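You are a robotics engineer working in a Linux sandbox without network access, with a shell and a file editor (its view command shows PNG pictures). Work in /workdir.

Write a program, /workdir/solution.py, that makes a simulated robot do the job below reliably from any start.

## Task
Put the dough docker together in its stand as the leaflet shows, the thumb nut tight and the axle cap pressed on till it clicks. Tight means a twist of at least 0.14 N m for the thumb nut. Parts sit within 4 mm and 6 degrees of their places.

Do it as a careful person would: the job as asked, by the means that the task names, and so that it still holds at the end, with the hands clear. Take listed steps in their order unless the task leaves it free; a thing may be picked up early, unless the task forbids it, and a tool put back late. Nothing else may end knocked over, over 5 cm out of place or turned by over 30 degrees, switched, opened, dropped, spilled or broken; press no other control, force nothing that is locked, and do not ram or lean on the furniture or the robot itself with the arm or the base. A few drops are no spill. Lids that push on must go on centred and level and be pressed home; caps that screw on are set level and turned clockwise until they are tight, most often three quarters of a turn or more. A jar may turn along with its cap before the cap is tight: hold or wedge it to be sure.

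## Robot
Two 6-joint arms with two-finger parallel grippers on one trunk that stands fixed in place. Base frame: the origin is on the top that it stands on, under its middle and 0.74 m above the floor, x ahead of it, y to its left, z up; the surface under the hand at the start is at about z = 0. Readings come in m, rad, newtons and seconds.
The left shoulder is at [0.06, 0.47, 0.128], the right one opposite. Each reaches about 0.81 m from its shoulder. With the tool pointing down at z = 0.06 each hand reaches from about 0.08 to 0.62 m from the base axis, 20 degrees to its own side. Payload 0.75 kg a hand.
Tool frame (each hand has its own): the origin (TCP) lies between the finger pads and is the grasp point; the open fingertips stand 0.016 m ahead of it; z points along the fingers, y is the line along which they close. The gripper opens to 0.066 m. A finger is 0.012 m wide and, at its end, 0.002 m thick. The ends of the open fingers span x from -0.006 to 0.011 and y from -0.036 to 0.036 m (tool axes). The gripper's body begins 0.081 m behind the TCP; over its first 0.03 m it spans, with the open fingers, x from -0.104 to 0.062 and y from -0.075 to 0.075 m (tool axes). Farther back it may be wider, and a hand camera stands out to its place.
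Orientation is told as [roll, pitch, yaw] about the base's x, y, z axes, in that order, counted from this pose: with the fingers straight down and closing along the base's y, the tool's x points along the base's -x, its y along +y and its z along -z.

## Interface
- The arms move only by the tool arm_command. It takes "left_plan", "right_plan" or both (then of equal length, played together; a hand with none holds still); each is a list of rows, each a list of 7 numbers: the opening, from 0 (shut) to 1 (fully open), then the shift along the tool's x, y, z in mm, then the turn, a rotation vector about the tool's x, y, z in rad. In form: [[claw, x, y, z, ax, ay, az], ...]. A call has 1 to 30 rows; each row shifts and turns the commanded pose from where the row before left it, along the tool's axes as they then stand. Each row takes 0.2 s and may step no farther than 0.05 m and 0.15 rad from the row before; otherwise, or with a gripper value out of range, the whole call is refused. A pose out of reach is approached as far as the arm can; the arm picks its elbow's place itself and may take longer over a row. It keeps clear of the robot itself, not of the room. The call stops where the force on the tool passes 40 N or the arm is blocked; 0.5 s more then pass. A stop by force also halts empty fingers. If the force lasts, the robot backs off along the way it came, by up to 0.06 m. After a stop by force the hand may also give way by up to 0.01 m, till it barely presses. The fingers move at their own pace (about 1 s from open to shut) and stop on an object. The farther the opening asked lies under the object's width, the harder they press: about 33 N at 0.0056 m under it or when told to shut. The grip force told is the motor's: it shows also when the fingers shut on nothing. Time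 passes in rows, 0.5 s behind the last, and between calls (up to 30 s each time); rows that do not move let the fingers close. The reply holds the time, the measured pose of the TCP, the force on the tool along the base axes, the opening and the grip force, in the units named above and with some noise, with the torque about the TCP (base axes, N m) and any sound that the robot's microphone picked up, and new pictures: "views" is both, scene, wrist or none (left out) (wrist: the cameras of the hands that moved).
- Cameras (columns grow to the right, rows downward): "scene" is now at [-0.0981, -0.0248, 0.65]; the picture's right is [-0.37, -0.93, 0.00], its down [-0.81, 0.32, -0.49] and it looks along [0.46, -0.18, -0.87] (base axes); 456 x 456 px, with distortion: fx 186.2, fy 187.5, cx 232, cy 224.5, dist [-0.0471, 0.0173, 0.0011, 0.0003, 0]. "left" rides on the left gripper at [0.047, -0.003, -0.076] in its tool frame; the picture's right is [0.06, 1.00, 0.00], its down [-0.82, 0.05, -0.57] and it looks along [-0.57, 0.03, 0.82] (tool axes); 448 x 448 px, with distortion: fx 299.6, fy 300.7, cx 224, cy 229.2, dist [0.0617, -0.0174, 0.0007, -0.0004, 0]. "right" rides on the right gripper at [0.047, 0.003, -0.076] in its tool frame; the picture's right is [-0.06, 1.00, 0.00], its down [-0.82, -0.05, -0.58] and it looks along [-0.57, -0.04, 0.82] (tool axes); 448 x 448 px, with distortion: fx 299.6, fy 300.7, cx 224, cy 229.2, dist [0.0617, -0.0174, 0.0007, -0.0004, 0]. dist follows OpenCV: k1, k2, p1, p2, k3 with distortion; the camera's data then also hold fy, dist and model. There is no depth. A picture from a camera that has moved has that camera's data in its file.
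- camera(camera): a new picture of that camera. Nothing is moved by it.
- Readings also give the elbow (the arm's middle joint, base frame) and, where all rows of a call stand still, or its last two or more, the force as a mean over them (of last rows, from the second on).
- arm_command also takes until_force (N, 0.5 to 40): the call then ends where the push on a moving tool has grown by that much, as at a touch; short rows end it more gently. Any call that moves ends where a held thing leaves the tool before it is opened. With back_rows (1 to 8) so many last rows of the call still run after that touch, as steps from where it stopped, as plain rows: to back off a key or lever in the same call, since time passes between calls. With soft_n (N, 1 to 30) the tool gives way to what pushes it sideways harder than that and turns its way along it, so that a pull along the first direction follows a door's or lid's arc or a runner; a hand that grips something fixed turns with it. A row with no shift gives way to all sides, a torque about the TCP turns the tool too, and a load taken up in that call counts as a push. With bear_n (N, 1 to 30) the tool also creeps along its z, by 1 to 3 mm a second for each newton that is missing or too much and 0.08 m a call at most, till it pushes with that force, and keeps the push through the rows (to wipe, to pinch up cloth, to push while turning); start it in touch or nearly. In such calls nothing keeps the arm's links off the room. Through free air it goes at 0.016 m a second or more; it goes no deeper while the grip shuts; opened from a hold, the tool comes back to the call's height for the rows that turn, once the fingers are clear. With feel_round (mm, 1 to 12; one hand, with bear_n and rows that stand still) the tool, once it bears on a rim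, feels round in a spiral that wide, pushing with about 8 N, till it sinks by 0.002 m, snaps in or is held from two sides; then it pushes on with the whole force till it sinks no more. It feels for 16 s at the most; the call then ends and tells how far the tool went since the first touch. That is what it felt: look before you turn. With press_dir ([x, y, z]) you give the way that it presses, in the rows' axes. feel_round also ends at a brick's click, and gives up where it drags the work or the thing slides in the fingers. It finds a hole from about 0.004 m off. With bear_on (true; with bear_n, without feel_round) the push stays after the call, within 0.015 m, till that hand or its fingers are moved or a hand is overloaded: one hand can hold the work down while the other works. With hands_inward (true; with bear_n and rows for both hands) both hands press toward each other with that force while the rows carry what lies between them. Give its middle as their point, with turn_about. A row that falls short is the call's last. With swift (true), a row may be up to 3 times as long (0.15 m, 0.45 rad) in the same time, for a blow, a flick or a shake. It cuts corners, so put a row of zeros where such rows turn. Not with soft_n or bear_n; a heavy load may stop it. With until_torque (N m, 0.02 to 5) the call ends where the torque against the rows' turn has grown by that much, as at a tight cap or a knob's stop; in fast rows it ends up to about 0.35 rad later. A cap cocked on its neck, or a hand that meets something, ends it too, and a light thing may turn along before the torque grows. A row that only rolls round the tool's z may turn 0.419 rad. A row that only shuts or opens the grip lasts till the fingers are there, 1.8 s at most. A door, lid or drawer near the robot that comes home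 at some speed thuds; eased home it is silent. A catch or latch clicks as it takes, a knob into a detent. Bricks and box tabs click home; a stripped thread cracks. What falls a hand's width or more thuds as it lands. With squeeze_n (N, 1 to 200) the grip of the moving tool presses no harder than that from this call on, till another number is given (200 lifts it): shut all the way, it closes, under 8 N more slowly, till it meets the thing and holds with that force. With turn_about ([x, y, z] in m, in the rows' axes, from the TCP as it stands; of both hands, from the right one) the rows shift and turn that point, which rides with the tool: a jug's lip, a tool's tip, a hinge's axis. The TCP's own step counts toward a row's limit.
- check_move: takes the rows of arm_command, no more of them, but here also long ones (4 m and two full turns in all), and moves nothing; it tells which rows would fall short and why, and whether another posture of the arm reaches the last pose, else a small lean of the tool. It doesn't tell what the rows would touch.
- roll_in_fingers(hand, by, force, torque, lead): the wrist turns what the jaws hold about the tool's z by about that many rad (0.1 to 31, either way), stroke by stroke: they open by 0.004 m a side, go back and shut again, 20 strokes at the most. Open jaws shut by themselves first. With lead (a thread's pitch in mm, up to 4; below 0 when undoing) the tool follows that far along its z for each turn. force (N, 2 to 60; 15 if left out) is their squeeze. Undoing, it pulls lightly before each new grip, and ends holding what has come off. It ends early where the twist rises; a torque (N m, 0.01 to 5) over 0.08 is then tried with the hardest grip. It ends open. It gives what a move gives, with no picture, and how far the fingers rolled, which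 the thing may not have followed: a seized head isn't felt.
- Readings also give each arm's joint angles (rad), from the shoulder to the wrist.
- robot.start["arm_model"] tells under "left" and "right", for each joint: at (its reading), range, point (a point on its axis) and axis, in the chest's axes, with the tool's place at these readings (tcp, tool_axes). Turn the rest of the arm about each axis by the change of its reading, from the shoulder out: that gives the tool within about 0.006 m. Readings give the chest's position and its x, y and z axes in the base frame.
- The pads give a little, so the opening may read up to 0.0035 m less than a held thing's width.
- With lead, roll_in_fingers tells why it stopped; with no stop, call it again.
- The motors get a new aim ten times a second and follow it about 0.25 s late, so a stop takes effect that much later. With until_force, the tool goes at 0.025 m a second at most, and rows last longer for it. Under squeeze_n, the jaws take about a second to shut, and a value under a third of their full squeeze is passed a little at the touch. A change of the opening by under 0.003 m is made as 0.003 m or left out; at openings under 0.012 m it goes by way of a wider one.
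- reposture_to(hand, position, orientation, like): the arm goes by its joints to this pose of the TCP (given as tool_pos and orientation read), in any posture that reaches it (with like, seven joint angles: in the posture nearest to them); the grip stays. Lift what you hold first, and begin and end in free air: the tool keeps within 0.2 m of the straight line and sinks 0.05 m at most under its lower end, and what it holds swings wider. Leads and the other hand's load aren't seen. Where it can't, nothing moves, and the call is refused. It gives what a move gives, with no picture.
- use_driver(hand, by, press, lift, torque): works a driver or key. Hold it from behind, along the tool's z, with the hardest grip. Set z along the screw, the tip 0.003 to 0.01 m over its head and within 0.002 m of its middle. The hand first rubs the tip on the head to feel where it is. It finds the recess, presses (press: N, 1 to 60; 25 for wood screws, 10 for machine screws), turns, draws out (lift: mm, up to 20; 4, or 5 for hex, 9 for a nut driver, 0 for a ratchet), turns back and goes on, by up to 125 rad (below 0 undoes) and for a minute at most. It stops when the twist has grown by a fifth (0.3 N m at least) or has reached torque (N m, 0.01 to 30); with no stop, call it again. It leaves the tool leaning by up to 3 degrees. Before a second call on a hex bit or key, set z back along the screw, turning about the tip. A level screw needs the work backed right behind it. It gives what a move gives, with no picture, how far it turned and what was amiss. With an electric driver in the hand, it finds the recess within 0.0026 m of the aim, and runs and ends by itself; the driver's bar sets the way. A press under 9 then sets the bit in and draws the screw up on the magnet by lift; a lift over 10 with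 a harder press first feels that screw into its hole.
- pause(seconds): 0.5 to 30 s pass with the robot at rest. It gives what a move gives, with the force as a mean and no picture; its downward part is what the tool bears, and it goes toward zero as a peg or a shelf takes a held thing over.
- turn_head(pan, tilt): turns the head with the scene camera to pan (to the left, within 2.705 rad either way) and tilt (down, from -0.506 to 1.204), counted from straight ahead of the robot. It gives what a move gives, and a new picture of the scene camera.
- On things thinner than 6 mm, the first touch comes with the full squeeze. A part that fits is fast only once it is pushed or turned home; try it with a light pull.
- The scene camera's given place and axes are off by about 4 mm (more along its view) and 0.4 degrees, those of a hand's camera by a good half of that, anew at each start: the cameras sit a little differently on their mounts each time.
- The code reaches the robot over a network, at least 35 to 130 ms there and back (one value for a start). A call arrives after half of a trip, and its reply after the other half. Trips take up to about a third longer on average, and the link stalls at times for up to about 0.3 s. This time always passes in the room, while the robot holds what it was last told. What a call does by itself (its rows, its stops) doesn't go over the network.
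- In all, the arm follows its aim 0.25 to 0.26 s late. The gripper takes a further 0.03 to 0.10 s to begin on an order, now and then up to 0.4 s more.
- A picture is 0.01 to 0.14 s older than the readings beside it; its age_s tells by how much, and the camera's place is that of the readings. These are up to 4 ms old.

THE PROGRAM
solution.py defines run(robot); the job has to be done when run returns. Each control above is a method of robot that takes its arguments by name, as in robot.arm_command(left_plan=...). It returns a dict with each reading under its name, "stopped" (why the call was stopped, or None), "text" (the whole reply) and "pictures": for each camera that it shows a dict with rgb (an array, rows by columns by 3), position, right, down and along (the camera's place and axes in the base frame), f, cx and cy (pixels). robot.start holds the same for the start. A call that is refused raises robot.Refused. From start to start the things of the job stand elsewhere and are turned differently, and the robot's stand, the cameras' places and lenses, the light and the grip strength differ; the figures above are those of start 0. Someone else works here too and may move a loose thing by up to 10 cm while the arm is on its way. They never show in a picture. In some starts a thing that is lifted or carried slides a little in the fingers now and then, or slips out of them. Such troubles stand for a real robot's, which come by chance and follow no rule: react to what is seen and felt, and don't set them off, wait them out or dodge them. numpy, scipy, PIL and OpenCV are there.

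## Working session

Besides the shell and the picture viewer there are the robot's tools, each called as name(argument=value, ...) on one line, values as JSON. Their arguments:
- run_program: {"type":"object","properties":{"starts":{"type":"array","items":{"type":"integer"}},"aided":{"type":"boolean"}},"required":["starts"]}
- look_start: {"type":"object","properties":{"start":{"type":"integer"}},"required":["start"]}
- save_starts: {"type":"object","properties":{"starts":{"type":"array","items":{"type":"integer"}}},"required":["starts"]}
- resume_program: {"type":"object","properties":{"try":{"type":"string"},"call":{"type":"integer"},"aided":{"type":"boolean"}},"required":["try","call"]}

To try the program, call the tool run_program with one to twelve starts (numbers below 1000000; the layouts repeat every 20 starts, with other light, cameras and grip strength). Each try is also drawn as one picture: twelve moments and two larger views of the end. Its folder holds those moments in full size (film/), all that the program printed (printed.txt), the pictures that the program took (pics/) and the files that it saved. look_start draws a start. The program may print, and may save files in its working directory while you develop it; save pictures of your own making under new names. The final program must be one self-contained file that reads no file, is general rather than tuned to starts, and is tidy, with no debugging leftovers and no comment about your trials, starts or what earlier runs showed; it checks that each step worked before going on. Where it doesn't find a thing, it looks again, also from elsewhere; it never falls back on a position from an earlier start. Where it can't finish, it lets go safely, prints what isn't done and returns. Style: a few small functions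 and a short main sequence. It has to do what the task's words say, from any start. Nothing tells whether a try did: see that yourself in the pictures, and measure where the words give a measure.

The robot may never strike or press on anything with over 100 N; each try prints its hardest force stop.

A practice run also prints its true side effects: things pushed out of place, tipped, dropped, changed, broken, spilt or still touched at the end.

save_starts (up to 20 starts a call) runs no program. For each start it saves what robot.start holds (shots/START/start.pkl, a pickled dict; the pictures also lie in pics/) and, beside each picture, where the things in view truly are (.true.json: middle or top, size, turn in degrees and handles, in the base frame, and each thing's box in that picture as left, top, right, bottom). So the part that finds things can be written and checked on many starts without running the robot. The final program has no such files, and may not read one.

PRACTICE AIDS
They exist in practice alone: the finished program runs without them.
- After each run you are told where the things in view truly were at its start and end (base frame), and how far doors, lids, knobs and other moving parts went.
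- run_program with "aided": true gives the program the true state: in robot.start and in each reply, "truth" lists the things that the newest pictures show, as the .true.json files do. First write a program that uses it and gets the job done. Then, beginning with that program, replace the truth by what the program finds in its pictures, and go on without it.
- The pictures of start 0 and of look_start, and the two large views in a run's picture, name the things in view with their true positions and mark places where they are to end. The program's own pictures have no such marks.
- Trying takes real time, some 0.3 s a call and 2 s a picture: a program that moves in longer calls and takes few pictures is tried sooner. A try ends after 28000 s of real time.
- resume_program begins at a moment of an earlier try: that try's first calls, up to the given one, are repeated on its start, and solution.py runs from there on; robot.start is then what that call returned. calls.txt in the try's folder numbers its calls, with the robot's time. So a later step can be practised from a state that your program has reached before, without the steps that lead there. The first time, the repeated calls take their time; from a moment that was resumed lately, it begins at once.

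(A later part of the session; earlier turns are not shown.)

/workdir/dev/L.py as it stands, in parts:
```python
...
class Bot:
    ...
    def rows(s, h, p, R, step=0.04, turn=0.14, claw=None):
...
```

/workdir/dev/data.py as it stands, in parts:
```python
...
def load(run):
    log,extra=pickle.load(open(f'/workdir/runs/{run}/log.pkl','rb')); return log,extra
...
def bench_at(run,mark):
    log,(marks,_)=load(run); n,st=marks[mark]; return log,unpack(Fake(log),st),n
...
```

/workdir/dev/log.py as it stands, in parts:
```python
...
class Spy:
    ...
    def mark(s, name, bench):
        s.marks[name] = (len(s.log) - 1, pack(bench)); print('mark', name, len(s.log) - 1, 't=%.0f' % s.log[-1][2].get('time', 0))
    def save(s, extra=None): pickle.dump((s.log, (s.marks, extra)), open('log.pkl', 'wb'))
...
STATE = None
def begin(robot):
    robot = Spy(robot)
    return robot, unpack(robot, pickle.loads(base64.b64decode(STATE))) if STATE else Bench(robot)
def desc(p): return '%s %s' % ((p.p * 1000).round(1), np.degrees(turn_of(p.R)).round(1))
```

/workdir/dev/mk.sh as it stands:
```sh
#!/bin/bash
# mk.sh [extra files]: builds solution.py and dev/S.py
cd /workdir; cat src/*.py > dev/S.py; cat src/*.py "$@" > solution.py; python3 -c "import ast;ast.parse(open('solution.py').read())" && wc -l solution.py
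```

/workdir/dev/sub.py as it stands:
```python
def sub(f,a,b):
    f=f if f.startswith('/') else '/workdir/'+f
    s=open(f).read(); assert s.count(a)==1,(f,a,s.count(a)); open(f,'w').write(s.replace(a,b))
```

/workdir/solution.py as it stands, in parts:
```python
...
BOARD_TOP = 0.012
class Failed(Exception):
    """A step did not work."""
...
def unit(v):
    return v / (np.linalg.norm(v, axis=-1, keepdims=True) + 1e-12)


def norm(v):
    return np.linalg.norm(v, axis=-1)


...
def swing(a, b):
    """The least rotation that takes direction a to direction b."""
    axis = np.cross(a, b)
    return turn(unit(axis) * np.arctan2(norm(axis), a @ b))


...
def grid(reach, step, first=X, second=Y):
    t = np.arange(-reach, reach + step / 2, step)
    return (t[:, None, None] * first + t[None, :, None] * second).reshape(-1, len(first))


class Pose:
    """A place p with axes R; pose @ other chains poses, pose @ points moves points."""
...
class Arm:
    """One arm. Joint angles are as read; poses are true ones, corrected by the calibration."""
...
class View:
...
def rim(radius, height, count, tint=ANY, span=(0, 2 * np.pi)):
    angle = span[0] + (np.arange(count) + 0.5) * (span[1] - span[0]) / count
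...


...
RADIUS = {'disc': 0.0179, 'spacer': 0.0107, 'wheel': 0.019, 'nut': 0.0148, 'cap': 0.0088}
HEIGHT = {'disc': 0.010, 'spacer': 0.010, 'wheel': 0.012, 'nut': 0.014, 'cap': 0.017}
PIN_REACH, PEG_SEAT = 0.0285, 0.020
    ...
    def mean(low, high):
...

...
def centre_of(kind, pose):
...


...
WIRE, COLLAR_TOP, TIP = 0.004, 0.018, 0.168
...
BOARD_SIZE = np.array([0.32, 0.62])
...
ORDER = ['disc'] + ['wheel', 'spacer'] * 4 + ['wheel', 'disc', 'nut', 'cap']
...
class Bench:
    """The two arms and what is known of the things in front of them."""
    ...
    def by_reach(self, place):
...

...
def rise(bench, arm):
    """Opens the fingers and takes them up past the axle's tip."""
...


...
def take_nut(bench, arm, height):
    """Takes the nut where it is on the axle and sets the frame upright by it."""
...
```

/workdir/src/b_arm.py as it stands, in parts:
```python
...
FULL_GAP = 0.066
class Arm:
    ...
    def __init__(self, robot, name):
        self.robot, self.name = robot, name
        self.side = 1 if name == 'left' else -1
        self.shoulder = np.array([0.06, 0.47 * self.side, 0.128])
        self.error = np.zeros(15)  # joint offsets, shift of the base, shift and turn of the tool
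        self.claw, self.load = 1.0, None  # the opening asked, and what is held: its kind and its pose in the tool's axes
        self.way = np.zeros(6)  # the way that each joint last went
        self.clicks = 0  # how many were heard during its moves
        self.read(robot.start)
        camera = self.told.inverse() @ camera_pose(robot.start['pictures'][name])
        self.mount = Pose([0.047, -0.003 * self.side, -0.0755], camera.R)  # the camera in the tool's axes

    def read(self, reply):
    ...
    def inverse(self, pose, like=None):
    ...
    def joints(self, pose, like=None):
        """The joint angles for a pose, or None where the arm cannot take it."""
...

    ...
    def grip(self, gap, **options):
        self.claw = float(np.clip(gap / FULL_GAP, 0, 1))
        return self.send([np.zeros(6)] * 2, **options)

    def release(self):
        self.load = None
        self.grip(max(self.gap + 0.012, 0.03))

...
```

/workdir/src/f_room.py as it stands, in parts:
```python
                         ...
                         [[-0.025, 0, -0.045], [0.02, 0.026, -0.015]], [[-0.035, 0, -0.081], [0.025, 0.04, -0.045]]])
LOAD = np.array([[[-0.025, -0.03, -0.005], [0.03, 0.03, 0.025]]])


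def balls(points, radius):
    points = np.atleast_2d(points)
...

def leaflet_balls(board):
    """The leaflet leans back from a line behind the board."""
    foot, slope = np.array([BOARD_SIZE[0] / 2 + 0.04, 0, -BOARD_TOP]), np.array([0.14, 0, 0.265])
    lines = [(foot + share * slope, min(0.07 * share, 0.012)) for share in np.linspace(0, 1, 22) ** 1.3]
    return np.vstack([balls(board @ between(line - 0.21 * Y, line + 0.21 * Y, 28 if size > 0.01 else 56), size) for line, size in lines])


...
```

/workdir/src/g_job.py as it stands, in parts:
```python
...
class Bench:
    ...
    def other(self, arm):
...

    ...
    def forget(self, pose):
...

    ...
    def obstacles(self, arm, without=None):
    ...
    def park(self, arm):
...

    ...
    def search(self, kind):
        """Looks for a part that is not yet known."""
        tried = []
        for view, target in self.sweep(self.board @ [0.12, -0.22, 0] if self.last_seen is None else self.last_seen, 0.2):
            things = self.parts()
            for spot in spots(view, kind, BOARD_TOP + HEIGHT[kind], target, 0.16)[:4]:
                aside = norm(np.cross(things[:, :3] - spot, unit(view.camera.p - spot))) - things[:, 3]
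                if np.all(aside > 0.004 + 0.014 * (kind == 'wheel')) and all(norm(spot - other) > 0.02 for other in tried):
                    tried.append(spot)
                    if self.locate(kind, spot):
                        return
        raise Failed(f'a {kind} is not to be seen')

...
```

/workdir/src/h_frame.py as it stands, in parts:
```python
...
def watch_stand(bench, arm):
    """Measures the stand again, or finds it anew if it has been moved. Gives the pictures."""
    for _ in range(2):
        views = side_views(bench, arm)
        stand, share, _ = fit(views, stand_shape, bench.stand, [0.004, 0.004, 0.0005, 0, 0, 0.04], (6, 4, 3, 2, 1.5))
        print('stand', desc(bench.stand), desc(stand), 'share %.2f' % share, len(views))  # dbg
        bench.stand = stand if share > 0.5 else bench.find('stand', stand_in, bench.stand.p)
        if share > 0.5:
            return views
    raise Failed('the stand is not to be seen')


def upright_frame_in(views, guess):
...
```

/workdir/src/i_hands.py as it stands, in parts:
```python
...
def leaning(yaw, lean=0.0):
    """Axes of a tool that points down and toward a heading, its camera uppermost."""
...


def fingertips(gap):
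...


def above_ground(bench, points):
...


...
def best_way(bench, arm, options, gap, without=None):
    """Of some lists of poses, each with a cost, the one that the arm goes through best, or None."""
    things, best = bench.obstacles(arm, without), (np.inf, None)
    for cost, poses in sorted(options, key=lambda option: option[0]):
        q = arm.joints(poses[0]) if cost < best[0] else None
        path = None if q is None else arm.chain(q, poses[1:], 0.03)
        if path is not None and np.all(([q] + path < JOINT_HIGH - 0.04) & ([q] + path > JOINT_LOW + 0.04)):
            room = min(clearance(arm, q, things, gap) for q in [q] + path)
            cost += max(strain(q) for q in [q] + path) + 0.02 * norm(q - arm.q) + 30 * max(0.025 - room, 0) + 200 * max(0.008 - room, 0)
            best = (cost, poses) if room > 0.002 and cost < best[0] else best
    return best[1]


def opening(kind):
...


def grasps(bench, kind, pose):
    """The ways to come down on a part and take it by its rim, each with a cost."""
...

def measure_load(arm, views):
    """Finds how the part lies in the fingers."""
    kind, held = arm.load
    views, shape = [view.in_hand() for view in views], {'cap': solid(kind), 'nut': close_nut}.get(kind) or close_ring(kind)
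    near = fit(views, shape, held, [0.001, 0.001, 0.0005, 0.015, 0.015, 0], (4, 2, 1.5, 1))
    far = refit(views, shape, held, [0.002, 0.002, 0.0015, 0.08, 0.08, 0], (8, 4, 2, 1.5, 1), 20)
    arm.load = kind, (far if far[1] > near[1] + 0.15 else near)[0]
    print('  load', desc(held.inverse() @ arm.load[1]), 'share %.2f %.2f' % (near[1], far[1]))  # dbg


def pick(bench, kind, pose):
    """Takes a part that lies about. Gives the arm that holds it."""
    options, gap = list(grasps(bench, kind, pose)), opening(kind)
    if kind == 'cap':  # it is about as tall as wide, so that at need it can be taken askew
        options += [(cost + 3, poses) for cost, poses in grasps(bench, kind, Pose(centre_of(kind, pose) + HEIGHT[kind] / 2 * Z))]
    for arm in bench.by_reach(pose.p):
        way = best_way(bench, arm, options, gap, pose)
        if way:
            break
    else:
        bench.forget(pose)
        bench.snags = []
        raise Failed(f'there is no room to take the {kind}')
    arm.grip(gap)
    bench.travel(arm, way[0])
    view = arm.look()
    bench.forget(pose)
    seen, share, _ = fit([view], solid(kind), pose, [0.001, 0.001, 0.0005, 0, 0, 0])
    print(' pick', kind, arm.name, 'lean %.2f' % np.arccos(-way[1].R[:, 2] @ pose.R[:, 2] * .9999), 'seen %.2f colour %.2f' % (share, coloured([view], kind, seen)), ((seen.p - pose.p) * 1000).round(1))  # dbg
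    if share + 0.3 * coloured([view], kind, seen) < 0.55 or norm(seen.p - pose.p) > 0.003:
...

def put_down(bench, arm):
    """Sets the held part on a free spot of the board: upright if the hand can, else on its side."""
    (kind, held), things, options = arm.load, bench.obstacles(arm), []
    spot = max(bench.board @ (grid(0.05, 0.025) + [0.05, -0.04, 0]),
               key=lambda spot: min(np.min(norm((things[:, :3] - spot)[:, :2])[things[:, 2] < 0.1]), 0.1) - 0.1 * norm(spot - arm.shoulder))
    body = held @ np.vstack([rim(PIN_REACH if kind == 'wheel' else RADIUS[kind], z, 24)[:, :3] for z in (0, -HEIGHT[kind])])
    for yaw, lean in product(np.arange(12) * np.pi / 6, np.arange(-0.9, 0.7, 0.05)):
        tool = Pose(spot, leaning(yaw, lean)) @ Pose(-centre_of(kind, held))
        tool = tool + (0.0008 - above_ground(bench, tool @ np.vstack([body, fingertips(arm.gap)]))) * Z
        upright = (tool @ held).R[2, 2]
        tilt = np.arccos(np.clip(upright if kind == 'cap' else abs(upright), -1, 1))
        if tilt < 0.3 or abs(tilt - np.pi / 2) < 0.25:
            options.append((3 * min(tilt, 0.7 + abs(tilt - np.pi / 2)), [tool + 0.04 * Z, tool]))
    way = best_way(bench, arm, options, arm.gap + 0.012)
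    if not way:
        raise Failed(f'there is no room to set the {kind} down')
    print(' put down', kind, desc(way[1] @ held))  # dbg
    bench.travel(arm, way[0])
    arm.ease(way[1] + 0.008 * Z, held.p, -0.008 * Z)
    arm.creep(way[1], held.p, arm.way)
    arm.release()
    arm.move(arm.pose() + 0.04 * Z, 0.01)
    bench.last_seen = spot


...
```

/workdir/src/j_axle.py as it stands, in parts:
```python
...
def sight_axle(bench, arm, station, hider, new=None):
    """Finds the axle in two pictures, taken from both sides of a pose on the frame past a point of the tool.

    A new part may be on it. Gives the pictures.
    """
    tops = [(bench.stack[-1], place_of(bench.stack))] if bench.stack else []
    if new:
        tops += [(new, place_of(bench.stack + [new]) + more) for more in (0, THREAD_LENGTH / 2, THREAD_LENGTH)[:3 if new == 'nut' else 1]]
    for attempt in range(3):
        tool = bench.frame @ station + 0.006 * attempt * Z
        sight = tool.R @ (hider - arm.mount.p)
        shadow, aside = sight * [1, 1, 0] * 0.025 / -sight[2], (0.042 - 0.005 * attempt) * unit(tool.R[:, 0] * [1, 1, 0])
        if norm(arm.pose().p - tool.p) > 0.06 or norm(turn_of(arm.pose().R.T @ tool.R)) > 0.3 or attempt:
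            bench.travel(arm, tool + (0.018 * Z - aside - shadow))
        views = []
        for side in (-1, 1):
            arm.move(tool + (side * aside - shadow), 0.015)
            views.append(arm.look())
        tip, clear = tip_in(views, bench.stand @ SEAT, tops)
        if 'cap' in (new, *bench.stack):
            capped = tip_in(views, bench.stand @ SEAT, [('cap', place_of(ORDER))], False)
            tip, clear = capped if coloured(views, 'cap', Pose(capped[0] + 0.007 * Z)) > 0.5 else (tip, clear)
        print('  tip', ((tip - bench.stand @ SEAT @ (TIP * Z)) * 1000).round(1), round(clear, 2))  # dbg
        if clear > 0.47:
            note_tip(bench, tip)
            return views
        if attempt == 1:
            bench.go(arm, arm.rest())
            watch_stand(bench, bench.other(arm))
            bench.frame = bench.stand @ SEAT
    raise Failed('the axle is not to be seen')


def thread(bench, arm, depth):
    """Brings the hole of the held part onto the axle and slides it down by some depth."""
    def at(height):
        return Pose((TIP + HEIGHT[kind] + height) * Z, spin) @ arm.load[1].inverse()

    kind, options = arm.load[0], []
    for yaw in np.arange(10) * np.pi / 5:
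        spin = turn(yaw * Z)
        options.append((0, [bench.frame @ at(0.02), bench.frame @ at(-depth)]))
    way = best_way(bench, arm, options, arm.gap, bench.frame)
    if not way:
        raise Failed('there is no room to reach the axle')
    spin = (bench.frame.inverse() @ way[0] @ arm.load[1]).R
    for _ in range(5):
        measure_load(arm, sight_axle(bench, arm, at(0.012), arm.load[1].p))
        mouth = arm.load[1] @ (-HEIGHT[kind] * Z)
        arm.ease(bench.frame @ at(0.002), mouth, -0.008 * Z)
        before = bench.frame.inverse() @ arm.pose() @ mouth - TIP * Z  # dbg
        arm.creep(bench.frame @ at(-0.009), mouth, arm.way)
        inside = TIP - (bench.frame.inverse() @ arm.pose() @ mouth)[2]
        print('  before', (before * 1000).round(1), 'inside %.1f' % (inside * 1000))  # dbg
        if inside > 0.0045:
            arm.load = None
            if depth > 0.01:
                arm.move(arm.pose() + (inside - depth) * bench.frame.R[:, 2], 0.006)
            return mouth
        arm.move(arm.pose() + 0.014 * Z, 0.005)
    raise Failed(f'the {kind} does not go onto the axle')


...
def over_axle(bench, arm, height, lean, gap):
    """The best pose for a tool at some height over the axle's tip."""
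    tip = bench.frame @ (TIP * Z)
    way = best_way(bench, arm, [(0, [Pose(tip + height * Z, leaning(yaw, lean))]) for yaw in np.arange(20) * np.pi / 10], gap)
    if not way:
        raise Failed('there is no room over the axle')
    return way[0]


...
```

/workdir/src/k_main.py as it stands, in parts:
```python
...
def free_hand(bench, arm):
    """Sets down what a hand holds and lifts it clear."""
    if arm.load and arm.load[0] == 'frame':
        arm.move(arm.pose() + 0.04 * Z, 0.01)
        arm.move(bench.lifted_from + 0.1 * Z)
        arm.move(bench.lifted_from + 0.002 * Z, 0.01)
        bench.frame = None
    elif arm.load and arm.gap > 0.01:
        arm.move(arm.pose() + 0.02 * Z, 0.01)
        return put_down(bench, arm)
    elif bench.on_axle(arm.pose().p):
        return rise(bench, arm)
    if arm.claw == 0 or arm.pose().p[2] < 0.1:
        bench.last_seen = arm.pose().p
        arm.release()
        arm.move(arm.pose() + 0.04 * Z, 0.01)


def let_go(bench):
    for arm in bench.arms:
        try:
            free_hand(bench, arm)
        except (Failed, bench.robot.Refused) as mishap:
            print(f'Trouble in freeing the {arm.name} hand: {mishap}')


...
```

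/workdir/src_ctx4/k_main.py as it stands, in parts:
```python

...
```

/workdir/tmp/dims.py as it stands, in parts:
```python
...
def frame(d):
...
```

View /workdir/tmp/a.png

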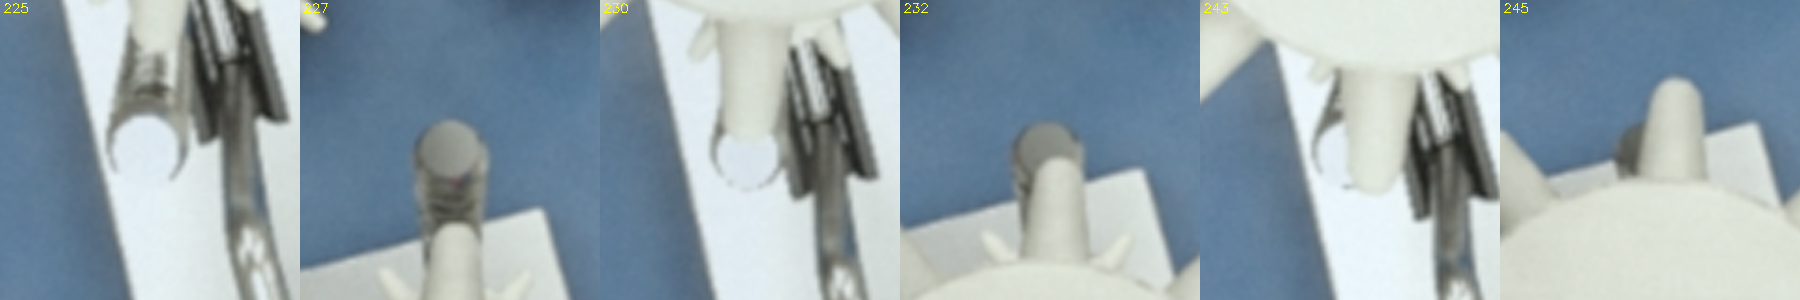

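```bash
cd /workdir; cp -r src src_ctx5; cat dev/sub.py; cat > tmp/ed.py <<'E'
import sys; sys.path.insert(0,'dev')
from sub import sub
sub('src/b_arm.py', """        self.claw, self.load = 1.0, None  # the opening asked, and what is held: its kind and its pose in the tool's axes
""", """        self.claw, self.opened = 1.0, FULL_GAP  # the opening asked, and the gap from which the fingers last shut
        self.load = None  # what is held: its kind and its pose in the tool's axes
""")
sub('src/b_arm.py', """        self.claw = float(np.clip(gap / FULL_GAP, 0, 1))
""", """        self.claw, self.opened = float(np.clip(gap / FULL_GAP, 0, 1)), gap or self.opened
""")
sub('src/b_arm.py', "self.grip(max(self.gap + 0.012, 0.03))", "self.grip(max(self.opened, self.gap + 0.012))")

sub('src/h_frame.py', """        if share > 0.5:
            return views
""", """        if share > 0.5:
            if bench.other(arm).load:
                bench.park(arm)
            return views
""")
sub('src/k_main.py', """    if arm.load and arm.load[0] == 'frame':
""", """    if arm.load and arm.load[0] == 'frame':
        bench.park(bench.other(arm))
""")

sub('src/i_hands.py', '''the one that the arm goes through best, or None."""''', '''the one that the arm goes through best (or None) with its whole cost."""''')
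sub('src/i_hands.py', "    return best[1]\n", "    return best\n")
sub('src/i_hands.py', '''def measure_load(''', '''def best_grasp(bench, kind, pose):
    """The cost, the arm and the way of the best grasp of a part."""
    options = list(grasps(bench, kind, pose))
    if kind == 'cap':  # it is about as tall as wide, so that at need it can be taken askew
        options += [(cost + 6, poses) for cost, poses in grasps(bench, kind, Pose(centre_of(kind, pose) + HEIGHT[kind] / 2 * Z))]
    ways = [(arm, *best_way(bench, arm, options, opening(kind), pose)) for arm in bench.arms]
    return min(((cost + 5 * norm(pose.p - arm.shoulder), arm, way) for arm, cost, way in ways), key=lambda option: option[0])


def measure_load(''')
s=open('src/i_hands.py').read()
a=s.index("    options, gap = list(grasps(bench, kind, pose)), opening(kind)"); b=s.index("        bench.forget(pose)\n        bench.snags = []")
s=s[:a]+"    (_, arm, way), gap = best_grasp(bench, kind, pose), opening(kind)\n    if not way:\n"+s[b:]
a=s.index("def put_down("); b=s.index("    print(' put down'")
s=s[:a]+'''def free_spots(bench, things):
    """A few places on the board with room round them."""
    def room(spot):
        return np.min(norm((things[:, :3] - spot)[:, :2]) - things[:, 3] + np.maximum(things[:, 2] - 0.06, 0) / 2)

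    found = []
    for spot in sorted(bench.board @ (grid(1, 0.2, 0.08 * X, 0.24 * Y) + 0.04 * X), key=room, reverse=True):
        if not found or room(spot) > 0.04 and min(norm(spot - other) for other in found) > 0.07:
            found.append(spot)
    return found[:5]


def settings(bench, arm, spot):
    """The ways to set the held part down on a spot, on an end or on its side, each with a cost."""
    kind, held = arm.load
    body = held @ np.vstack([rim(PIN_REACH if kind == 'wheel' else RADIUS[kind], z, 24)[:, :3] for z in (0, -HEIGHT[kind])])
    leans = np.arange(-0.9, 0.7, 0.02)
    tilts = np.arccos(np.clip([leaning(0, lean)[2] @ held.R[:, 2] for lean in leans], -1, 1))
    for rest, yaw in product((0, np.pi / 2, np.pi), np.arange(12) * np.pi / 6):
        miss = np.abs(tilts - rest)
        tool = Pose(spot, leaning(yaw, leans[np.argmin(miss)])) @ Pose(-centre_of(kind, held))
        tool = tool + (0.0008 - above_ground(bench, tool @ np.vstack([body, fingertips(arm.gap)]))) * Z
        if miss.min() < 0.3:
            yield 3 * miss.min() + np.sin(rest), [tool + 0.04 * Z, tool]


def put_down(bench, arm):
    """Sets the held part on the board so that it can be taken again as well as may be."""
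    (kind, held), least, way = arm.load, np.inf, None
    options = [(*best_way(bench, arm, [option], arm.gap + 0.012), spot)
               for spot in free_spots(bench, bench.obstacles(arm)) for option in settings(bench, arm, spot)]
    for cost, poses, spot in sorted(options, key=lambda option: option[0])[:40]:
        cost += min(best_grasp(bench, kind, poses[1] @ held)[0], 20) if poses else 0
        least, way = (cost, poses) if cost < least else (least, way)
    if not way:
        raise Failed(f'there is no room to set the {kind} down')
'''+s[b:]
s=s.replace("    bench.last_seen = spot\n","    bench.last_seen = way[1].p\n")
s=s.replace("""    options = [(*best_way(bench, arm, [option], arm.gap + 0.012), spot)
""","""    options = [best_way(bench, arm, [option], arm.gap + 0.012)
""").replace("for cost, poses, spot in sorted","for cost, poses in sorted")
open('src/i_hands.py','w').write(s)
sub('src/j_axle.py', "    way = best_way(bench, arm, options, arm.gap, bench.frame)\n", "    _, way = best_way(bench, arm, options, arm.gap, bench.frame)\n")
sub('src/j_axle.py', "    way = best_way(bench, arm, [(0, [Pose(tip", "    _, way = best_way(bench, arm, [(0, [Pose(tip")
sub('src/j_axle.py', """        tool = bench.frame @ station + 0.006 * attempt * Z
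        sight = tool.R @ (hider - arm.mount.p)
        shadow, aside = sight * [1, 1, 0] * 0.025 / -sight[2], (0.042 - 0.005 * attempt) * unit(tool.R[:, 0] * [1, 1, 0])
""", """        tool = bench.frame @ station + 0.003 * attempt * Z
        sight, across = tool.R @ (hider - arm.mount.p), tool.R @ [1, (0, 0.2, -0.2)[attempt], 0]
        shadow, aside = sight * [1, 1, 0] * 0.025 / -sight[2], (0.042 + 0.007 * attempt) * unit(across * [1, 1, 0])
""")
sub('src/j_axle.py', "        if clear > 0.47:\n", "        if clear > (0.36 if norm(bench.frame @ (TIP * Z) - tip) < 0.002 else 0.47):\n")
sub('src/g_job.py', """                if np.all(aside > 0.004 + 0.014 * (kind == 'wheel')) and all(norm(spot - other) > 0.02 for other in tried):
""", """                clear = np.all(aside > 0.004 + 0.014 * (kind == 'wheel')) and not behind_leaflet(self.board, spot)
                if clear and all(norm(spot - other) > 0.02 for other in tried):
""")
sub('src/f_room.py', '''def leaflet_balls(board):
    """The leaflet leans back from a line behind the board."""
    foot, slope = np.array([BOARD_SIZE[0] / 2 + 0.04, 0, -BOARD_TOP]), np.array([0.14, 0, 0.265])
    lines = [(foot + share * slope, min''', '''def behind_leaflet(board, place):
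    x, y, _ = board.inverse() @ place
    return x > LEAFLET_FOOT[0] + 0.015 and abs(y) < 0.26


def leaflet_balls(board):
    lines = [(LEAFLET_FOOT + share * LEAFLET_RISE, min''')
sub('src/f_room.py', """0.025]]])

""", """0.025]]])
LEAFLET_FOOT, LEAFLET_RISE = np.array([0.2, 0, -BOARD_TOP]), np.array([0.14, 0, 0.265])  # it leans back from behind the board

""")
E
python3 tmp/ed.py; dev/mk.sh dev/log.py dev/full.py; python3 dev/names.py solution.py | grep -v local
cat > tmp/a.py <<'E'
import sys,time; sys.path.insert(0,'dev')
from data import *
class Done(Exception): pass
def fake_put(b,arm):
    got=[]
    def travel(a,goal): got.append(goal); raise Done
    b.travel=travel
    try: put_down(b,arm)
    except Done: pass
    return got[0]+-.04*Z
S.desc=desc
for run in ('025_start49','025_start50','025_start43','025_start54'):
    log,b,n=bench_at(run,'ring12')
    kind,pose=[p for p in b.loose if p[0]=='cap'][0]; print(run,desc(pose), free_spots(b,b.obstacles(b.right)))
    b.loose=[]
    for it in range(5):
        t=time.time(); c,arm,way=best_grasp(b,kind,pose)
        if not way: print('no way'); break
        held=way[1].inverse()@pose; ax=held.R[:,2]; lean=np.arctan2(ax[0],-ax[2])
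        print('  grasp',arm.name,'cost %.2f lean %.2f ay %.2f'%(c,lean,ax[1]),arm.joints(way[1]).round(2),'%.1fs'%(time.time()-t))
        if -0.1<lean<.9 and abs(ax[1])<.15: break
        arm.load=kind,held; arm.gap=.017; arm.q=arm.joints(way[0]); t=time.time()
        tool=fake_put(b,arm); arm.load=None; pose=tool@held; axis=pose.R[:,2]
        rests=Z*np.sign(axis[2]) if abs(axis[2])>.7 else unit(axis*[1,1,0])
        c=centre_of(kind,pose); c[2]=BOARD_TOP+.0087
        pose=Pose(c,swing(axis,rests)@pose.R)@Pose(.0085*Z); print('    axis',axis.round(2),arm.joints(tool).round(2),'%.1fs'%(time.time()-t))
E
python3 tmp/a.py
```

```text
def sub(f,a,b):
    f=f if f.startswith('/') else '/workdir/'+f
    s=open(f).read(); assert s.count(a)==1,(f,a,s.count(a)); open(f,'w').write(s.replace(a,b))
1766 solution.py
unused {'_Bench', '_run'}
025_start49 [ 352.6 -395.2    0.3] [-122.2  125.2   -3. ] [array([0.3255, 0.003 , 0.012 ]), array([ 0.3255, -0.093 ,  0.012 ]), array([0.3735, 0.099 , 0.012 ]), array([ 0.3735, -0.189 ,  0.012 ]), array([ 0.2935, -0.189 ,  0.012 ])]
  grasp right cost 6.28 lean 2.30 ay -0.00 [ 0.41  0.53  1.74 -0.22  1.62  2.9 ] 0.2s
 put down cap [ 293.5 -197.5   21.6] [  41.2  105.1 -100.1]
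    axis [ 0.   -1.   -0.05] [ 1.05  0.62  1.49 -0.31  1.67 -0.46] 6.9s
  grasp right cost 2.78 lean 0.80 ay 0.00 [ 0.52  0.13  2.39  1.35  0.68 -2.19] 0.1s
025_start50 [ 447.2 -217.4    0.3] [-57.8 146.    3.6] [array([ 0.3382, -0.0426,  0.012 ]), array([ 0.3227, -0.1387,  0.012 ]), array([0.3377, 0.0534, 0.012 ]), array([0.2739, 0.0051, 0.012 ]), array([0.3689, 0.1976, 0.012 ])]
  grasp right cost 12.82 lean 2.97 ay 0.18 [ 0.76  0.33  1.97 -0.77  0.57  1.33] 0.7s
 put down cap [ 322.6 -140.3   14.4] [159.1  60.   -6.1]
    axis [-0.01 -0.18 -0.98] [ 0.86  0.44  1.62  0.1   1.22 -2.35] 6.6s
  grasp right cost 3.09 lean 2.37 ay 0.00 [ 0.65  0.24  2.21  1.32  0.62 -2.05] 0.1s
 put down cap [ 322.7 -147.1   21.5] [ 91.5  36.2 -32.3]
    axis [-0.   -0.99 -0.12] [ 1.08  0.81  1.13 -0.36  1.83 -0.47] 6.2s
  grasp right cost 2.96 lean 0.80 ay 0.00 [ 0.64  0.24  2.2   1.28  0.64 -2.04] 0.1s
025_start43 [ 509.6 -372.7    9.3] [ 120.8    8.6 -125.4] [array([ 0.3819, -0.1522,  0.012 ]), array([ 0.3824, -0.0562,  0.012 ]), array([0.4149, 0.0396, 0.012 ]), array([ 0.4294, -0.2485,  0.012 ]), array([0.4314, 0.1355, 0.012 ])]
  grasp right cost 6.08 lean 0.95 ay 0.00 [ 0.24  0.29  2.06 -0.26  0.23  0.33] 0.1s
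 put down cap [ 429.4 -250.7   31.5] [ 12.1  12.2 -89.6]
    axis [-0.   -0.27  0.96] [ 0.78  0.73  1.28 -0.47  1.65 -0.72] 3.9s
  grasp right cost 2.23 lean 0.00 ay -0.00 [ 0.55  0.41  1.68 -0.    1.07 -0.4 ] 0.1s
025_start54 [ 329.1 -436.8    7.9] [ 69.6  75.5 -63. ] [array([ 0.3795, -0.0495,  0.012 ]), array([ 0.3795, -0.1455,  0.012 ]), array([0.4115, 0.0465, 0.012 ]), array([ 0.4275, -0.2415,  0.012 ]), array([0.4275, 0.1425, 0.012 ])]
  grasp right cost 2.56 lean 0.80 ay 0.00 [-0.4   0.29  2.26  0.85  1.26 -2.55] 0.1s
```

```bash
cd /workdir; nproc; cat > tmp/a.py <<'E'
import sys,time; sys.path.insert(0,'dev')
from data import *
for s in (40,43,46,49,50,52,54,56):
    log,_=load('025_start%d'%s); R=np.array([r['real'] for n,k,r in log[1:]])
    print(s,time.strftime('%H:%M',time.gmtime(R[0,0])),time.strftime('%H:%M',time.gmtime(R[-1,1])),'in calls %.0f between %.0f'%((R[:,1]-R[:,0]).sum(),(R[1:,0]-R[:-1,1]).sum()),'sim',log[-1][2]['time'],'pics',sum(len(r.get('pictures',{})) for n,k,r in log), 'grip', max(r['right_grip_force'] for n,k,r in log))
E
python3 tmp/a.py; df -h /workdir | tail -1; du -sh runs
```

```text
2
40 20:53 21:25 in calls 1844 between 45 sim 1638.7 pics 144 grip 33.9
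43 20:53 21:45 in calls 3075 between 69 sim 3021.2 pics 273 grip 33.9
46 20:53 21:01 in calls 477 between 29 sim 707.4 pics 112 grip 33.5
49 20:53 21:35 in calls 2420 between 58 sim 2187.1 pics 273 grip 30.9
50 20:53 21:37 in calls 2634 between 55 sim 2066.5 pics 245 grip 30.8
52 20:53 21:25 in calls 1880 between 34 sim 1391.0 pics 120 grip 33.9
54 20:53 21:26 in calls 1968 between 41 sim 1504.7 pics 134 grip 29.8
56 20:53 21:28 in calls 2077 between 35 sim 1457.9 pics 122 grip 24.0
/dev/vda        252G  5.6G   76G   7% /
3.2G	runs
```

```bash
cd /workdir; python3 - <<'E'
import sys; sys.path.insert(0,'dev')
from sub import sub
sub('src/k_main.py', """        except (Failed, bench.robot.Refused) as mishap:
            print(f'Trouble in freeing""", """        except Exception as mishap:
            print(f'Trouble in freeing""")
sub('src/k_main.py', """        except (Failed, bench.robot.Refused) as mishap:
            print(f'Trouble: {mishap}')
""", """        except Exception as mishap:
            print(f'Trouble: {mishap}')
            if not isinstance(mishap, Failed): print('CRASH', traceback.format_exc()[-700:])  # dbg
""")
E
cat > dev/full.py <<'E'
_persist = persist
def persist(bench, step, *arguments):
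    if FAULTS['on'] and step in (seat_frame, add_part) and FAULTS['rng'].random() < (FAULTS['frame'] if step is seat_frame else FAULTS['part']):
        FAULTS['count'] = int(FAULTS['rng'].choice([2, 3, 3, 4]))
    r = _persist(bench, step, *arguments)
    FAULTS['count'] = 0
    if step is not Bench.park: bench.robot.mark({'add_part': 'ring%d' % len(bench.stack), 'seat_frame': 'frame'}.get(step.__name__, step.__name__), bench)
    if step is Bench.find_parts: FAULTS['on'] = FAULTS['use'] and all(p.R[2, 2] > .99 for k, p in bench.loose if k == 'cap')
    return r
FAULTS = dict(use=True, on=False, count=0, frame=.4, part=.2)
_send = Arm.send
def send(self, rows, **options):
    if FAULTS['count'] and self.load and len(rows) >= 5 and not options:
        FAULTS['count'] -= 1
        if not FAULTS['count']:
            _send(self, rows[:max(1, int(len(rows) * FAULTS['rng'].uniform(.2, 1)))])
            print('FORCED DROP', self.load[0], desc(self.pose()))
            self.claw = min(1, (self.gap + .008) / FULL_GAP); _send(self, [np.zeros(6)] * 3)
            self.claw, self.load = 0, None; _send(self, [np.zeros(6)] * 2)
            raise Failed('forced drop')
    return _send(self, rows, **options)
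Arm.send = send
def breakaway(bench):
    arm = bench.by_reach(bench.frame.p)[0]; take_nut(bench, arm, 0); out = []
    for _ in range(14):
        arm.send([[0, 0, 0, 0, 0, -0.02]])
        out.append('%.2f:%.2f' % (arm.q[5], np.mean([-arm.pose().R[:, 2] @ arm.send([np.zeros(6)])[arm.name + '_ft_torque'] for _ in range(3)])))
    print('BREAKAWAY', ' '.join(out)); rise(bench, arm)
def run(robot):
    FAULTS['rng'] = np.random.default_rng(int(abs(sum(robot.start['left_tool_pos']) + 3 * sum(robot.start['right_tool_pos']) + 7 * sum(robot.start['left_ft_force'])) * 1e4))
    robot, bench = begin(robot)
    try:
        steps = [(Bench.survey,), (Bench.find_parts,), (seat_frame,)] + [(add_part, k) for k in ORDER] + [(set_upright,)]
        if STATE: steps = steps[(3 + len(bench.stack) if bench.frame and bench.frame.R[2, 2] > .9 else 1):]
        try:
            for s in steps: persist(bench, *s)
            print('ALL DONE')
            if BREAK: breakaway(bench)
        except Failed:
            print('NOT DONE', s)
        for arm in bench.arms: persist(bench, Bench.park, arm)
    except Exception:
        print(traceback.format_exc()[-900:])
    robot.save()
    print(' ' * 2100 + '.')
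BREAK = True
E
dev/mk.sh dev/log.py dev/full.py; python3 dev/names.py solution.py | grep -v local
cat > dev/sum.sh <<'E'
#!/bin/bash
# sum.sh NNN : troubles of a batch
for d in /workdir/runs/$1_start*; do echo "== $(basename $d)"; grep -nE "Trouble|FORCED|CRASH|DONE|BREAK|Not done|put down|heard: [^s]|stopped.*(force|blocked)" $d/printed.txt | cut -c1-${3:-130} | head -${2:-16}; done
E
chmod +x dev/sum.sh
```

```text
1791 solution.py
unused {'run'}
```

run_program(starts=[66,69,70,63,68,61,62,64,65,67,71,73], aided=true)

```text
start 66: the program ran to its end; ended at 1685 s after 818 calls; force stops 0; side effects: none; picture: runs/026_start66/film.png
truly, at the start (base frame, m): docker frame middle [0.319, -0.054, 0.024], turned -90.0 degrees; end disc middle [0.26, -0.25, 0.025], turned -90.0 degrees; pin wheel middle [0.145, 0.212, 0.026], turned -90.0 degrees; spacer middle [0.135, -0.255, 0.025], turned -90.0 degrees; pin wheel middle [0.145, 0.122, 0.026], turned -90.0 degrees; spacer middle [0.135, -0.318, 0.025], turned -90.0 degrees; pin wheel middle [0.235, 0.212, 0.026], turned -90.0 degrees; spacer middle [0.195, -0.255, 0.025], turned -90.0 degrees; pin wheel middle [0.235, 0.122, 0.026], turned -90.0 degrees; spacer middle [0.195, -0.318, 0.025], turned -90.0 degrees; pin wheel middle [0.315, 0.167, 0.026], turned -90.0 degrees; end disc middle [0.26, -0.322, 0.025], turned -90.0 degrees; thumb nut middle [0.335, -0.184, 0.019], turned -32.0 degrees; axle cap middle [0.445, -0.267, 0.01], turned -164.0 degrees
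truly, at the end (base frame, m): docker frame middle [0.17, -0.093, 0.11], turned -90.0 degrees; end disc middle [0.17, -0.004, 0.16], turned -166.0 degrees; pin wheel middle [0.171, -0.004, 0.062], turned -70.0 degrees; pin wheel middle [0.171, -0.004, 0.105], turned -102.0 degrees; pin wheel middle [0.171, -0.004, 0.084], turned -116.0 degrees; pin wheel middle [0.17, -0.004, 0.127], turned -72.0 degrees; pin wheel middle [0.17, -0.004, 0.149], turned -180.0 degrees; thumb nut middle [0.17, -0.004, 0.174], turned 9.0 degrees; docker stand middle [0.17, -0.079, 0.064], turned -90.0 degrees; docker drying board middle [0.255, -0.05, 0.014], turned -90.0 degrees
o room to take the cap
  tip [ 0.2 -0.8 -1.1] 0.88
  on axle cap [-0.3 -0.3 -0.9] share 0.11 colour 0.00 under 1.00
 locate cap [ 424. -270.   29.] [ 454.6 -277.3    0.9] [ 60.4 134.7 -32.5] share 0.77 colour 1.00 3
 pick cap right lean 2.40 seen 0.77 colour 1.00 [-0.6 -1.   0.4]
  off [0.  0.6 0.7]
Trouble: the fingers have missed the cap
NOT DONE (<function add_part at 0x7fa4bd71d260>, 'cap')
                                                                                                                                                                                                                                                                                                                                                                                                                                                                                                                                                                                                                                                                                                                                                                                                                                                                                                                                                                                                                                                                                                                                                                                                                                                                                                                                                                                  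                                                                                                                                                                                                                                                                                                                                                                                                                                                                                                                                                                                                                                                                                                                                                                                                  .

start 69: the program ran to its end; ended at 1577 s after 833 calls; force stops 0; side effects: none; picture: runs/026_start69/film.png
truly, at the start (base frame, m): docker frame middle [0.319, -0.054, 0.024], turned -90.0 degrees; end disc middle [0.26, -0.25, 0.025], turned -90.0 degrees; pin wheel middle [0.145, 0.212, 0.026], turned -90.0 degrees; spacer middle [0.135, -0.255, 0.025], turned -90.0 degrees; pin wheel middle [0.145, 0.122, 0.026], turned -90.0 degrees; spacer middle [0.135, -0.318, 0.025], turned -90.0 degrees; pin wheel middle [0.235, 0.212, 0.026], turned -90.0 degrees; spacer middle [0.195, -0.255, 0.025], turned -90.0 degrees; pin wheel middle [0.235, 0.122, 0.026], turned -90.0 degrees; spacer middle [0.195, -0.318, 0.025], turned -90.0 degrees; pin wheel middle [0.315, 0.167, 0.026], turned -90.0 degrees; end disc middle [0.26, -0.322, 0.025], turned -90.0 degrees; thumb nut middle [0.394, -0.265, 0.019], turned -68.0 degrees; axle cap middle [0.349, -0.395, 0.009], turned 161.0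 degrees; docker stand middle [0.17, -0.08, 0.064], turned -90.0 degrees; docker drying board middle [0.255, -0.05, 0.014], turned -90.0 degrees
truly, at the end (base frame, m): docker frame middle [0.171, -0.094, 0.11], turned -90.0 degrees; end disc middle [0.171, -0.005, 0.16], turned -167.0 degrees; pin wheel middle [0.171, -0.005, 0.062], turned -53.0 degrees; pin wheel middle [0.171, -0.005, 0.105], turned -110.0 degrees; pin wheel middle [0.171, -0.005, 0.084], turned -108.0 degrees; pin wheel middle [0.171, -0.005, 0.127], turned -72.0 degrees; pin wheel middle [0.171, -0.005, 0.149], turned 179.0 degrees; thumb nut middle [0.17, -0.005, 0.174], turned -32.0 degrees; axle cap middle [0.17, -0.005, 0.195], turned 141.0 degrees; docker stand middle [0.17, -0.08, 0.064], turned -90.0 degrees; docker drying board middle [0.255, -0.05, 0.014], turned -90.0 degrees
ss [-0. -0. -5.] [-1.3, 1.8, 13.1] [  1.  -5. -11.  44.   2.  -5.]
  tip [ 2.2 -0.   0. ] 0.85
  on axle cap [ 0.2 -0.5  0.2] share 0.79 colour 1.00 under 0.56
mark ring13 767 t=1509
mark set_upright 767 t=1509
ALL DONE
BREAKAWAY -0.26:-0.04 -0.27:-0.25 -0.29:-0.26 -0.31:-0.22 -0.34:-0.23 -0.35:-0.18 -0.38:-0.18 -0.39:-0.19 -0.42:-0.13 -0.44:-0.07 -0.46:-0.07 -0.48:-0.06 -0.50:-0.05 -0.52:-0.05
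                                                                                                                                                                                                                                                                                                                                                                                                                                                                                                                                                                                                                                                                                                                                                                                                                                                                                                                                                                                                                                                                                                                                                                                                                                                                                                                                                                                                                                                                                                                                                                                                                                                                                                                                                                                                                                                                                                                                                                                                                                                                                                                                                                                    .

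start 70: the program ran to its end; ended at 1658 s after 872 calls; force stops 0; side effects: none; picture: runs/026_start70/film.png
truly, at the start (base frame, m): docker frame middle [0.319, -0.054, 0.024], turned -90.0 degrees; end disc middle [0.26, -0.25, 0.025], turned -90.0 degrees; pin wheel middle [0.145, 0.212, 0.026], turned -90.0 degrees; spacer middle [0.135, -0.255, 0.025], turned -90.0 degrees; pin wheel middle [0.145, 0.122, 0.026], turned -90.0 degrees; spacer middle [0.135, -0.318, 0.025], turned -90.0 degrees; pin wheel middle [0.235, 0.212, 0.026], turned -90.0 degrees; spacer middle [0.195, -0.255, 0.025], turned -90.0 degrees; pin wheel middle [0.235, 0.122, 0.026], turned -90.0 degrees; spacer middle [0.195, -0.318, 0.025], turned -90.0 degrees; pin wheel middle [0.315, 0.167, 0.026], turned -90.0 degrees; end disc middle [0.26, -0.322, 0.025], turned -90.0 degrees; thumb nut middle [0.338, -0.266, 0.019], turned -46.0 degrees; axle cap middle [0.44, -0.217, 0.01], turned -21.0 degrees; docker stand middle [0.17, -0.08, 0.064], turned -90.0 degrees; docker drying board middle [0.255, -0.05, 0.014], turned -90.0 degrees
truly, at the end (base frame, m): docker frame middle [0.17, -0.091, 0.114], turned -89.0 degrees; end disc middle [0.169, -0.004, 0.167], turned -164.0 degrees; pin wheel middle [0.169, -0.001, 0.069], turned -72.0 degrees; pin wheel middle [0.169, -0.003, 0.112], turned -72.0 degrees; pin wheel middle [0.169, -0.002, 0.091], turned -107.0 degrees; pin wheel middle [0.169, -0.003, 0.134], turned -74.0 degrees; pin wheel middle [0.169, -0.004, 0.156], turned -112.0 degrees; thumb nut middle [0.168, -0.005, 0.181], turned -4.0 degrees; axle cap middle [0.168, -0.006, 0.202], turned -112.0 degrees; docker stand middle [0.17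, -0.08, 0.064], turned -90.0 degrees; docker drying board middle [0.255, -0.05, 0.014], turned -90.0 degrees
press [-0.  0. -5.] [0.8, 2.9, 9.8] [  2.  -8. -12. -33.  -1.  -0.]
  tip [-0.  -1.3  0. ] 0.83
  on axle cap [-0.5 -0.5  0.7] share 0.70 colour 1.00 under 0.61
mark ring13 806 t=1590
mark set_upright 806 t=1590
ALL DONE
BREAKAWAY -0.23:0.02 -0.25:-0.01 -0.27:-0.05 -0.28:-0.10 -0.30:-0.03 -0.32:-0.20 -0.33:-0.24 -0.35:-0.27 -0.37:-0.25 -0.39:-0.23 -0.42:-0.23 -0.44:-0.18 -0.46:-0.22 -0.48:-0.20
                                                                                                                                                                                                                                                                                                                                                                                                                                                                                                                                                                                                                                                                                                                                                                                                                                                                                                                                                                                                                                                                                                                                                                                                                                                                                                                                                                                                                                                                                                                                                                                                                                                                                                                                                                                                                                                                                                                                                                    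                                                                                                                                                                                                                .

start 63: the program ran to its end; ended at 1751 s after 925 calls; force stops 0; side effects: none; picture: runs/026_start63/film.png
truly, at the start (base frame, m): docker frame middle [0.369, -0.104, 0.024], turned -90.0 degrees; end disc middle [0.31, -0.3, 0.025], turned -90.0 degrees; pin wheel middle [0.195, 0.162, 0.026], turned -90.0 degrees; spacer middle [0.185, -0.305, 0.025], turned -90.0 degrees; pin wheel middle [0.195, 0.072, 0.026], turned -90.0 degrees; spacer middle [0.185, -0.368, 0.025], turned -90.0 degrees; pin wheel middle [0.285, 0.162, 0.026], turned -90.0 degrees; spacer middle [0.245, -0.305, 0.025], turned -90.0 degrees; pin wheel middle [0.285, 0.072, 0.026], turned -90.0 degrees; spacer middle [0.245, -0.368, 0.025], turned -90.0 degrees; pin wheel middle [0.365, 0.117, 0.026], turned -90.0 degrees; end disc middle [0.31, -0.372, 0.025], turned -90.0 degrees; thumb nut middle [0.365, -0.288, 0.019], turned -83.0 degrees; axle cap middle [0.516, -0.367, 0.009], turned 98.0 degrees; docker stand middle [0.22, -0.13, 0.064], turned -90.0 degrees; docker drying board middle [0.305, -0.1, 0.014], turned -90.0 degrees
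truly, at the end (base frame, m): docker frame middle [0.221, -0.145, 0.11], turned -90.0 degrees; end disc middle [0.22, -0.056, 0.16], turned -163.0 degrees; pin wheel middle [0.22, -0.056, 0.062], turned -73.0 degrees; pin wheel middle [0.22, -0.056, 0.105], turned -107.0 degrees; pin wheel middle [0.22, -0.056, 0.084], turned -116.0 degrees; pin wheel middle [0.22, -0.056, 0.127], turned -36.0 degrees; pin wheel middle [0.22, -0.056, 0.149], turned -72.0 degrees; thumb nut middle [0.221, -0.056, 0.174], turned 138.0 degrees; axle cap middle [0.221, -0.056, 0.195], turned -164.0 degrees; docker stand middle [0.22, -0.13, 0.064], turned -90.0 degrees; docker drying board middle [0.305, -0.1, 0.014], turned -90.0 degrees

   press [-0.  0. -5.] [-0.8, -0.8, 13.9] [ 1. -8. -3. -2. -3.  1.]
  tip [ 0.4 -0.5  0. ] 0.79
  on axle cap [ 0.1 -0.3  1.3] share 0.78 colour 1.00 under 0.56
mark ring13 857 t=1678
mark set_upright 857 t=1678
ALL DONE
BREAKAWAY -0.39:0.04 -0.41:0.05 -0.43:-0.08 -0.44:-0.11 -0.46:-0.18 -0.48:-0.16 -0.50:-0.26 -0.51:-0.30 -0.53:-0.27 -0.55:-0.30 -0.57:-0.29 -0.59:-0.29 -0.62:-0.29 -0.63:-0.28
                                                                                                                                                                                                                                                                                                                                                                                                                                                                                                                                                                                                                                                                                                                                                                                                                                                                                                                                                                                                                                                                                                                                                                                                                                                                                                                     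                                                                                                                                                                                                                                                                                                                                                                                                                                                                                                                                                                                                                                                                                                                                                                                                                                                               .

start 68: the program ran to its end; ended at 2061 s after 969 calls; force stops 0; side effects: none; picture: runs/026_start68/film.png
truly, at the start (base frame, m): docker frame middle [0.319, -0.054, 0.024], turned -90.0 degrees; end disc middle [0.26, -0.25, 0.025], turned -90.0 degrees; pin wheel middle [0.145, 0.212, 0.026], turned -90.0 degrees; spacer middle [0.135, -0.255, 0.025], turned -90.0 degrees; pin wheel middle [0.145, 0.122, 0.026], turned -90.0 degrees; spacer middle [0.135, -0.318, 0.025], turned -90.0 degrees; pin wheel middle [0.235, 0.212, 0.026], turned -90.0 degrees; spacer middle [0.195, -0.255, 0.025], turned -90.0 degrees; pin wheel middle [0.235, 0.122, 0.026], turned -90.0 degrees; spacer middle [0.195, -0.318, 0.025], turned -90.0 degrees; pin wheel middle [0.315, 0.167, 0.026], turned -90.0 degrees; end disc middle [0.26, -0.322, 0.025], turned -90.0 degrees; thumb nut middle [0.322, -0.231, 0.019], turned -34.0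 degrees; axle cap middle [0.365, -0.414, 0.009], turned 178.0 degrees; docker stand middle [0.17, -0.08, 0.064], turned -90.0 degrees; docker drying board middle [0.255, -0.05, 0.014], turned -90.0 degrees
truly, at the end (base frame, m): docker frame middle [0.167, -0.08, 0.114], turned -89.0 degrees; end disc middle [0.164, 0.007, 0.167], turned -125.0 degrees; pin wheel middle [0.169, 0.011, 0.069], turned -62.0 degrees; pin wheel middle [0.166, 0.009, 0.113], turned -99.0 degrees; pin wheel middle [0.168, 0.01, 0.091], turned -106.0 degrees; spacer middle [0.165, 0.008, 0.145], turned -125.0 degrees; pin wheel middle [0.165, 0.008, 0.135], turned -71.0 degrees; pin wheel middle [0.165, 0.007, 0.156], turned -177.0 degrees; end disc middle [0.169, 0.012, 0.058], turned -46.0 degrees; thumb nut middle [0.163, 0.006, 0.181], turned 1.0 degrees; axle cap middle [0.365, -0.414, 0.009], turned 178.0 degrees; docker stand middle [0.17, -0.08, 0.064], turned -90.0 degrees; docker drying board middle [0.255, -0.05, 0.014], turned -90.0 degrees
5] [168.  -80.   23.7] [ 0.   0.  -0.4] share 0.51 2
  tip [-13.6   5.5   1.1] 0.36
Trouble: the axle is not to be seen
  tip [-14.1   3.   -3.1] 0.29
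  tip [-14.4   5.5   3. ] 0.33
stand [168.  -80.   23.7] [ 0.   0.  -0.4] [167.8 -80.   23.7] [ 0.   0.  -0.3] share 0.51 2
  tip [-16.6  -4.   -3. ] 0.39
Trouble: the axle is not to be seen
NOT DONE (<function add_part at 0x7fe33f625260>, 'nut')
                                                                                                                                                                                                                                                                                                                                                                                                                                                                                                                                                                                                                                                                                                                                                                                                                                                                                                                                                                                                                                                                                                                                                                                                                                                                                                                                                                                                                                                                                                                                                                                                                                                                                                                                                                                                                                                                                                                                                                                                                                                                                                                                                                                    .

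start 61: the program ran to its end; ended at 1744 s after 929 calls; force stops 0; side effects: none; picture: runs/026_start61/film.png
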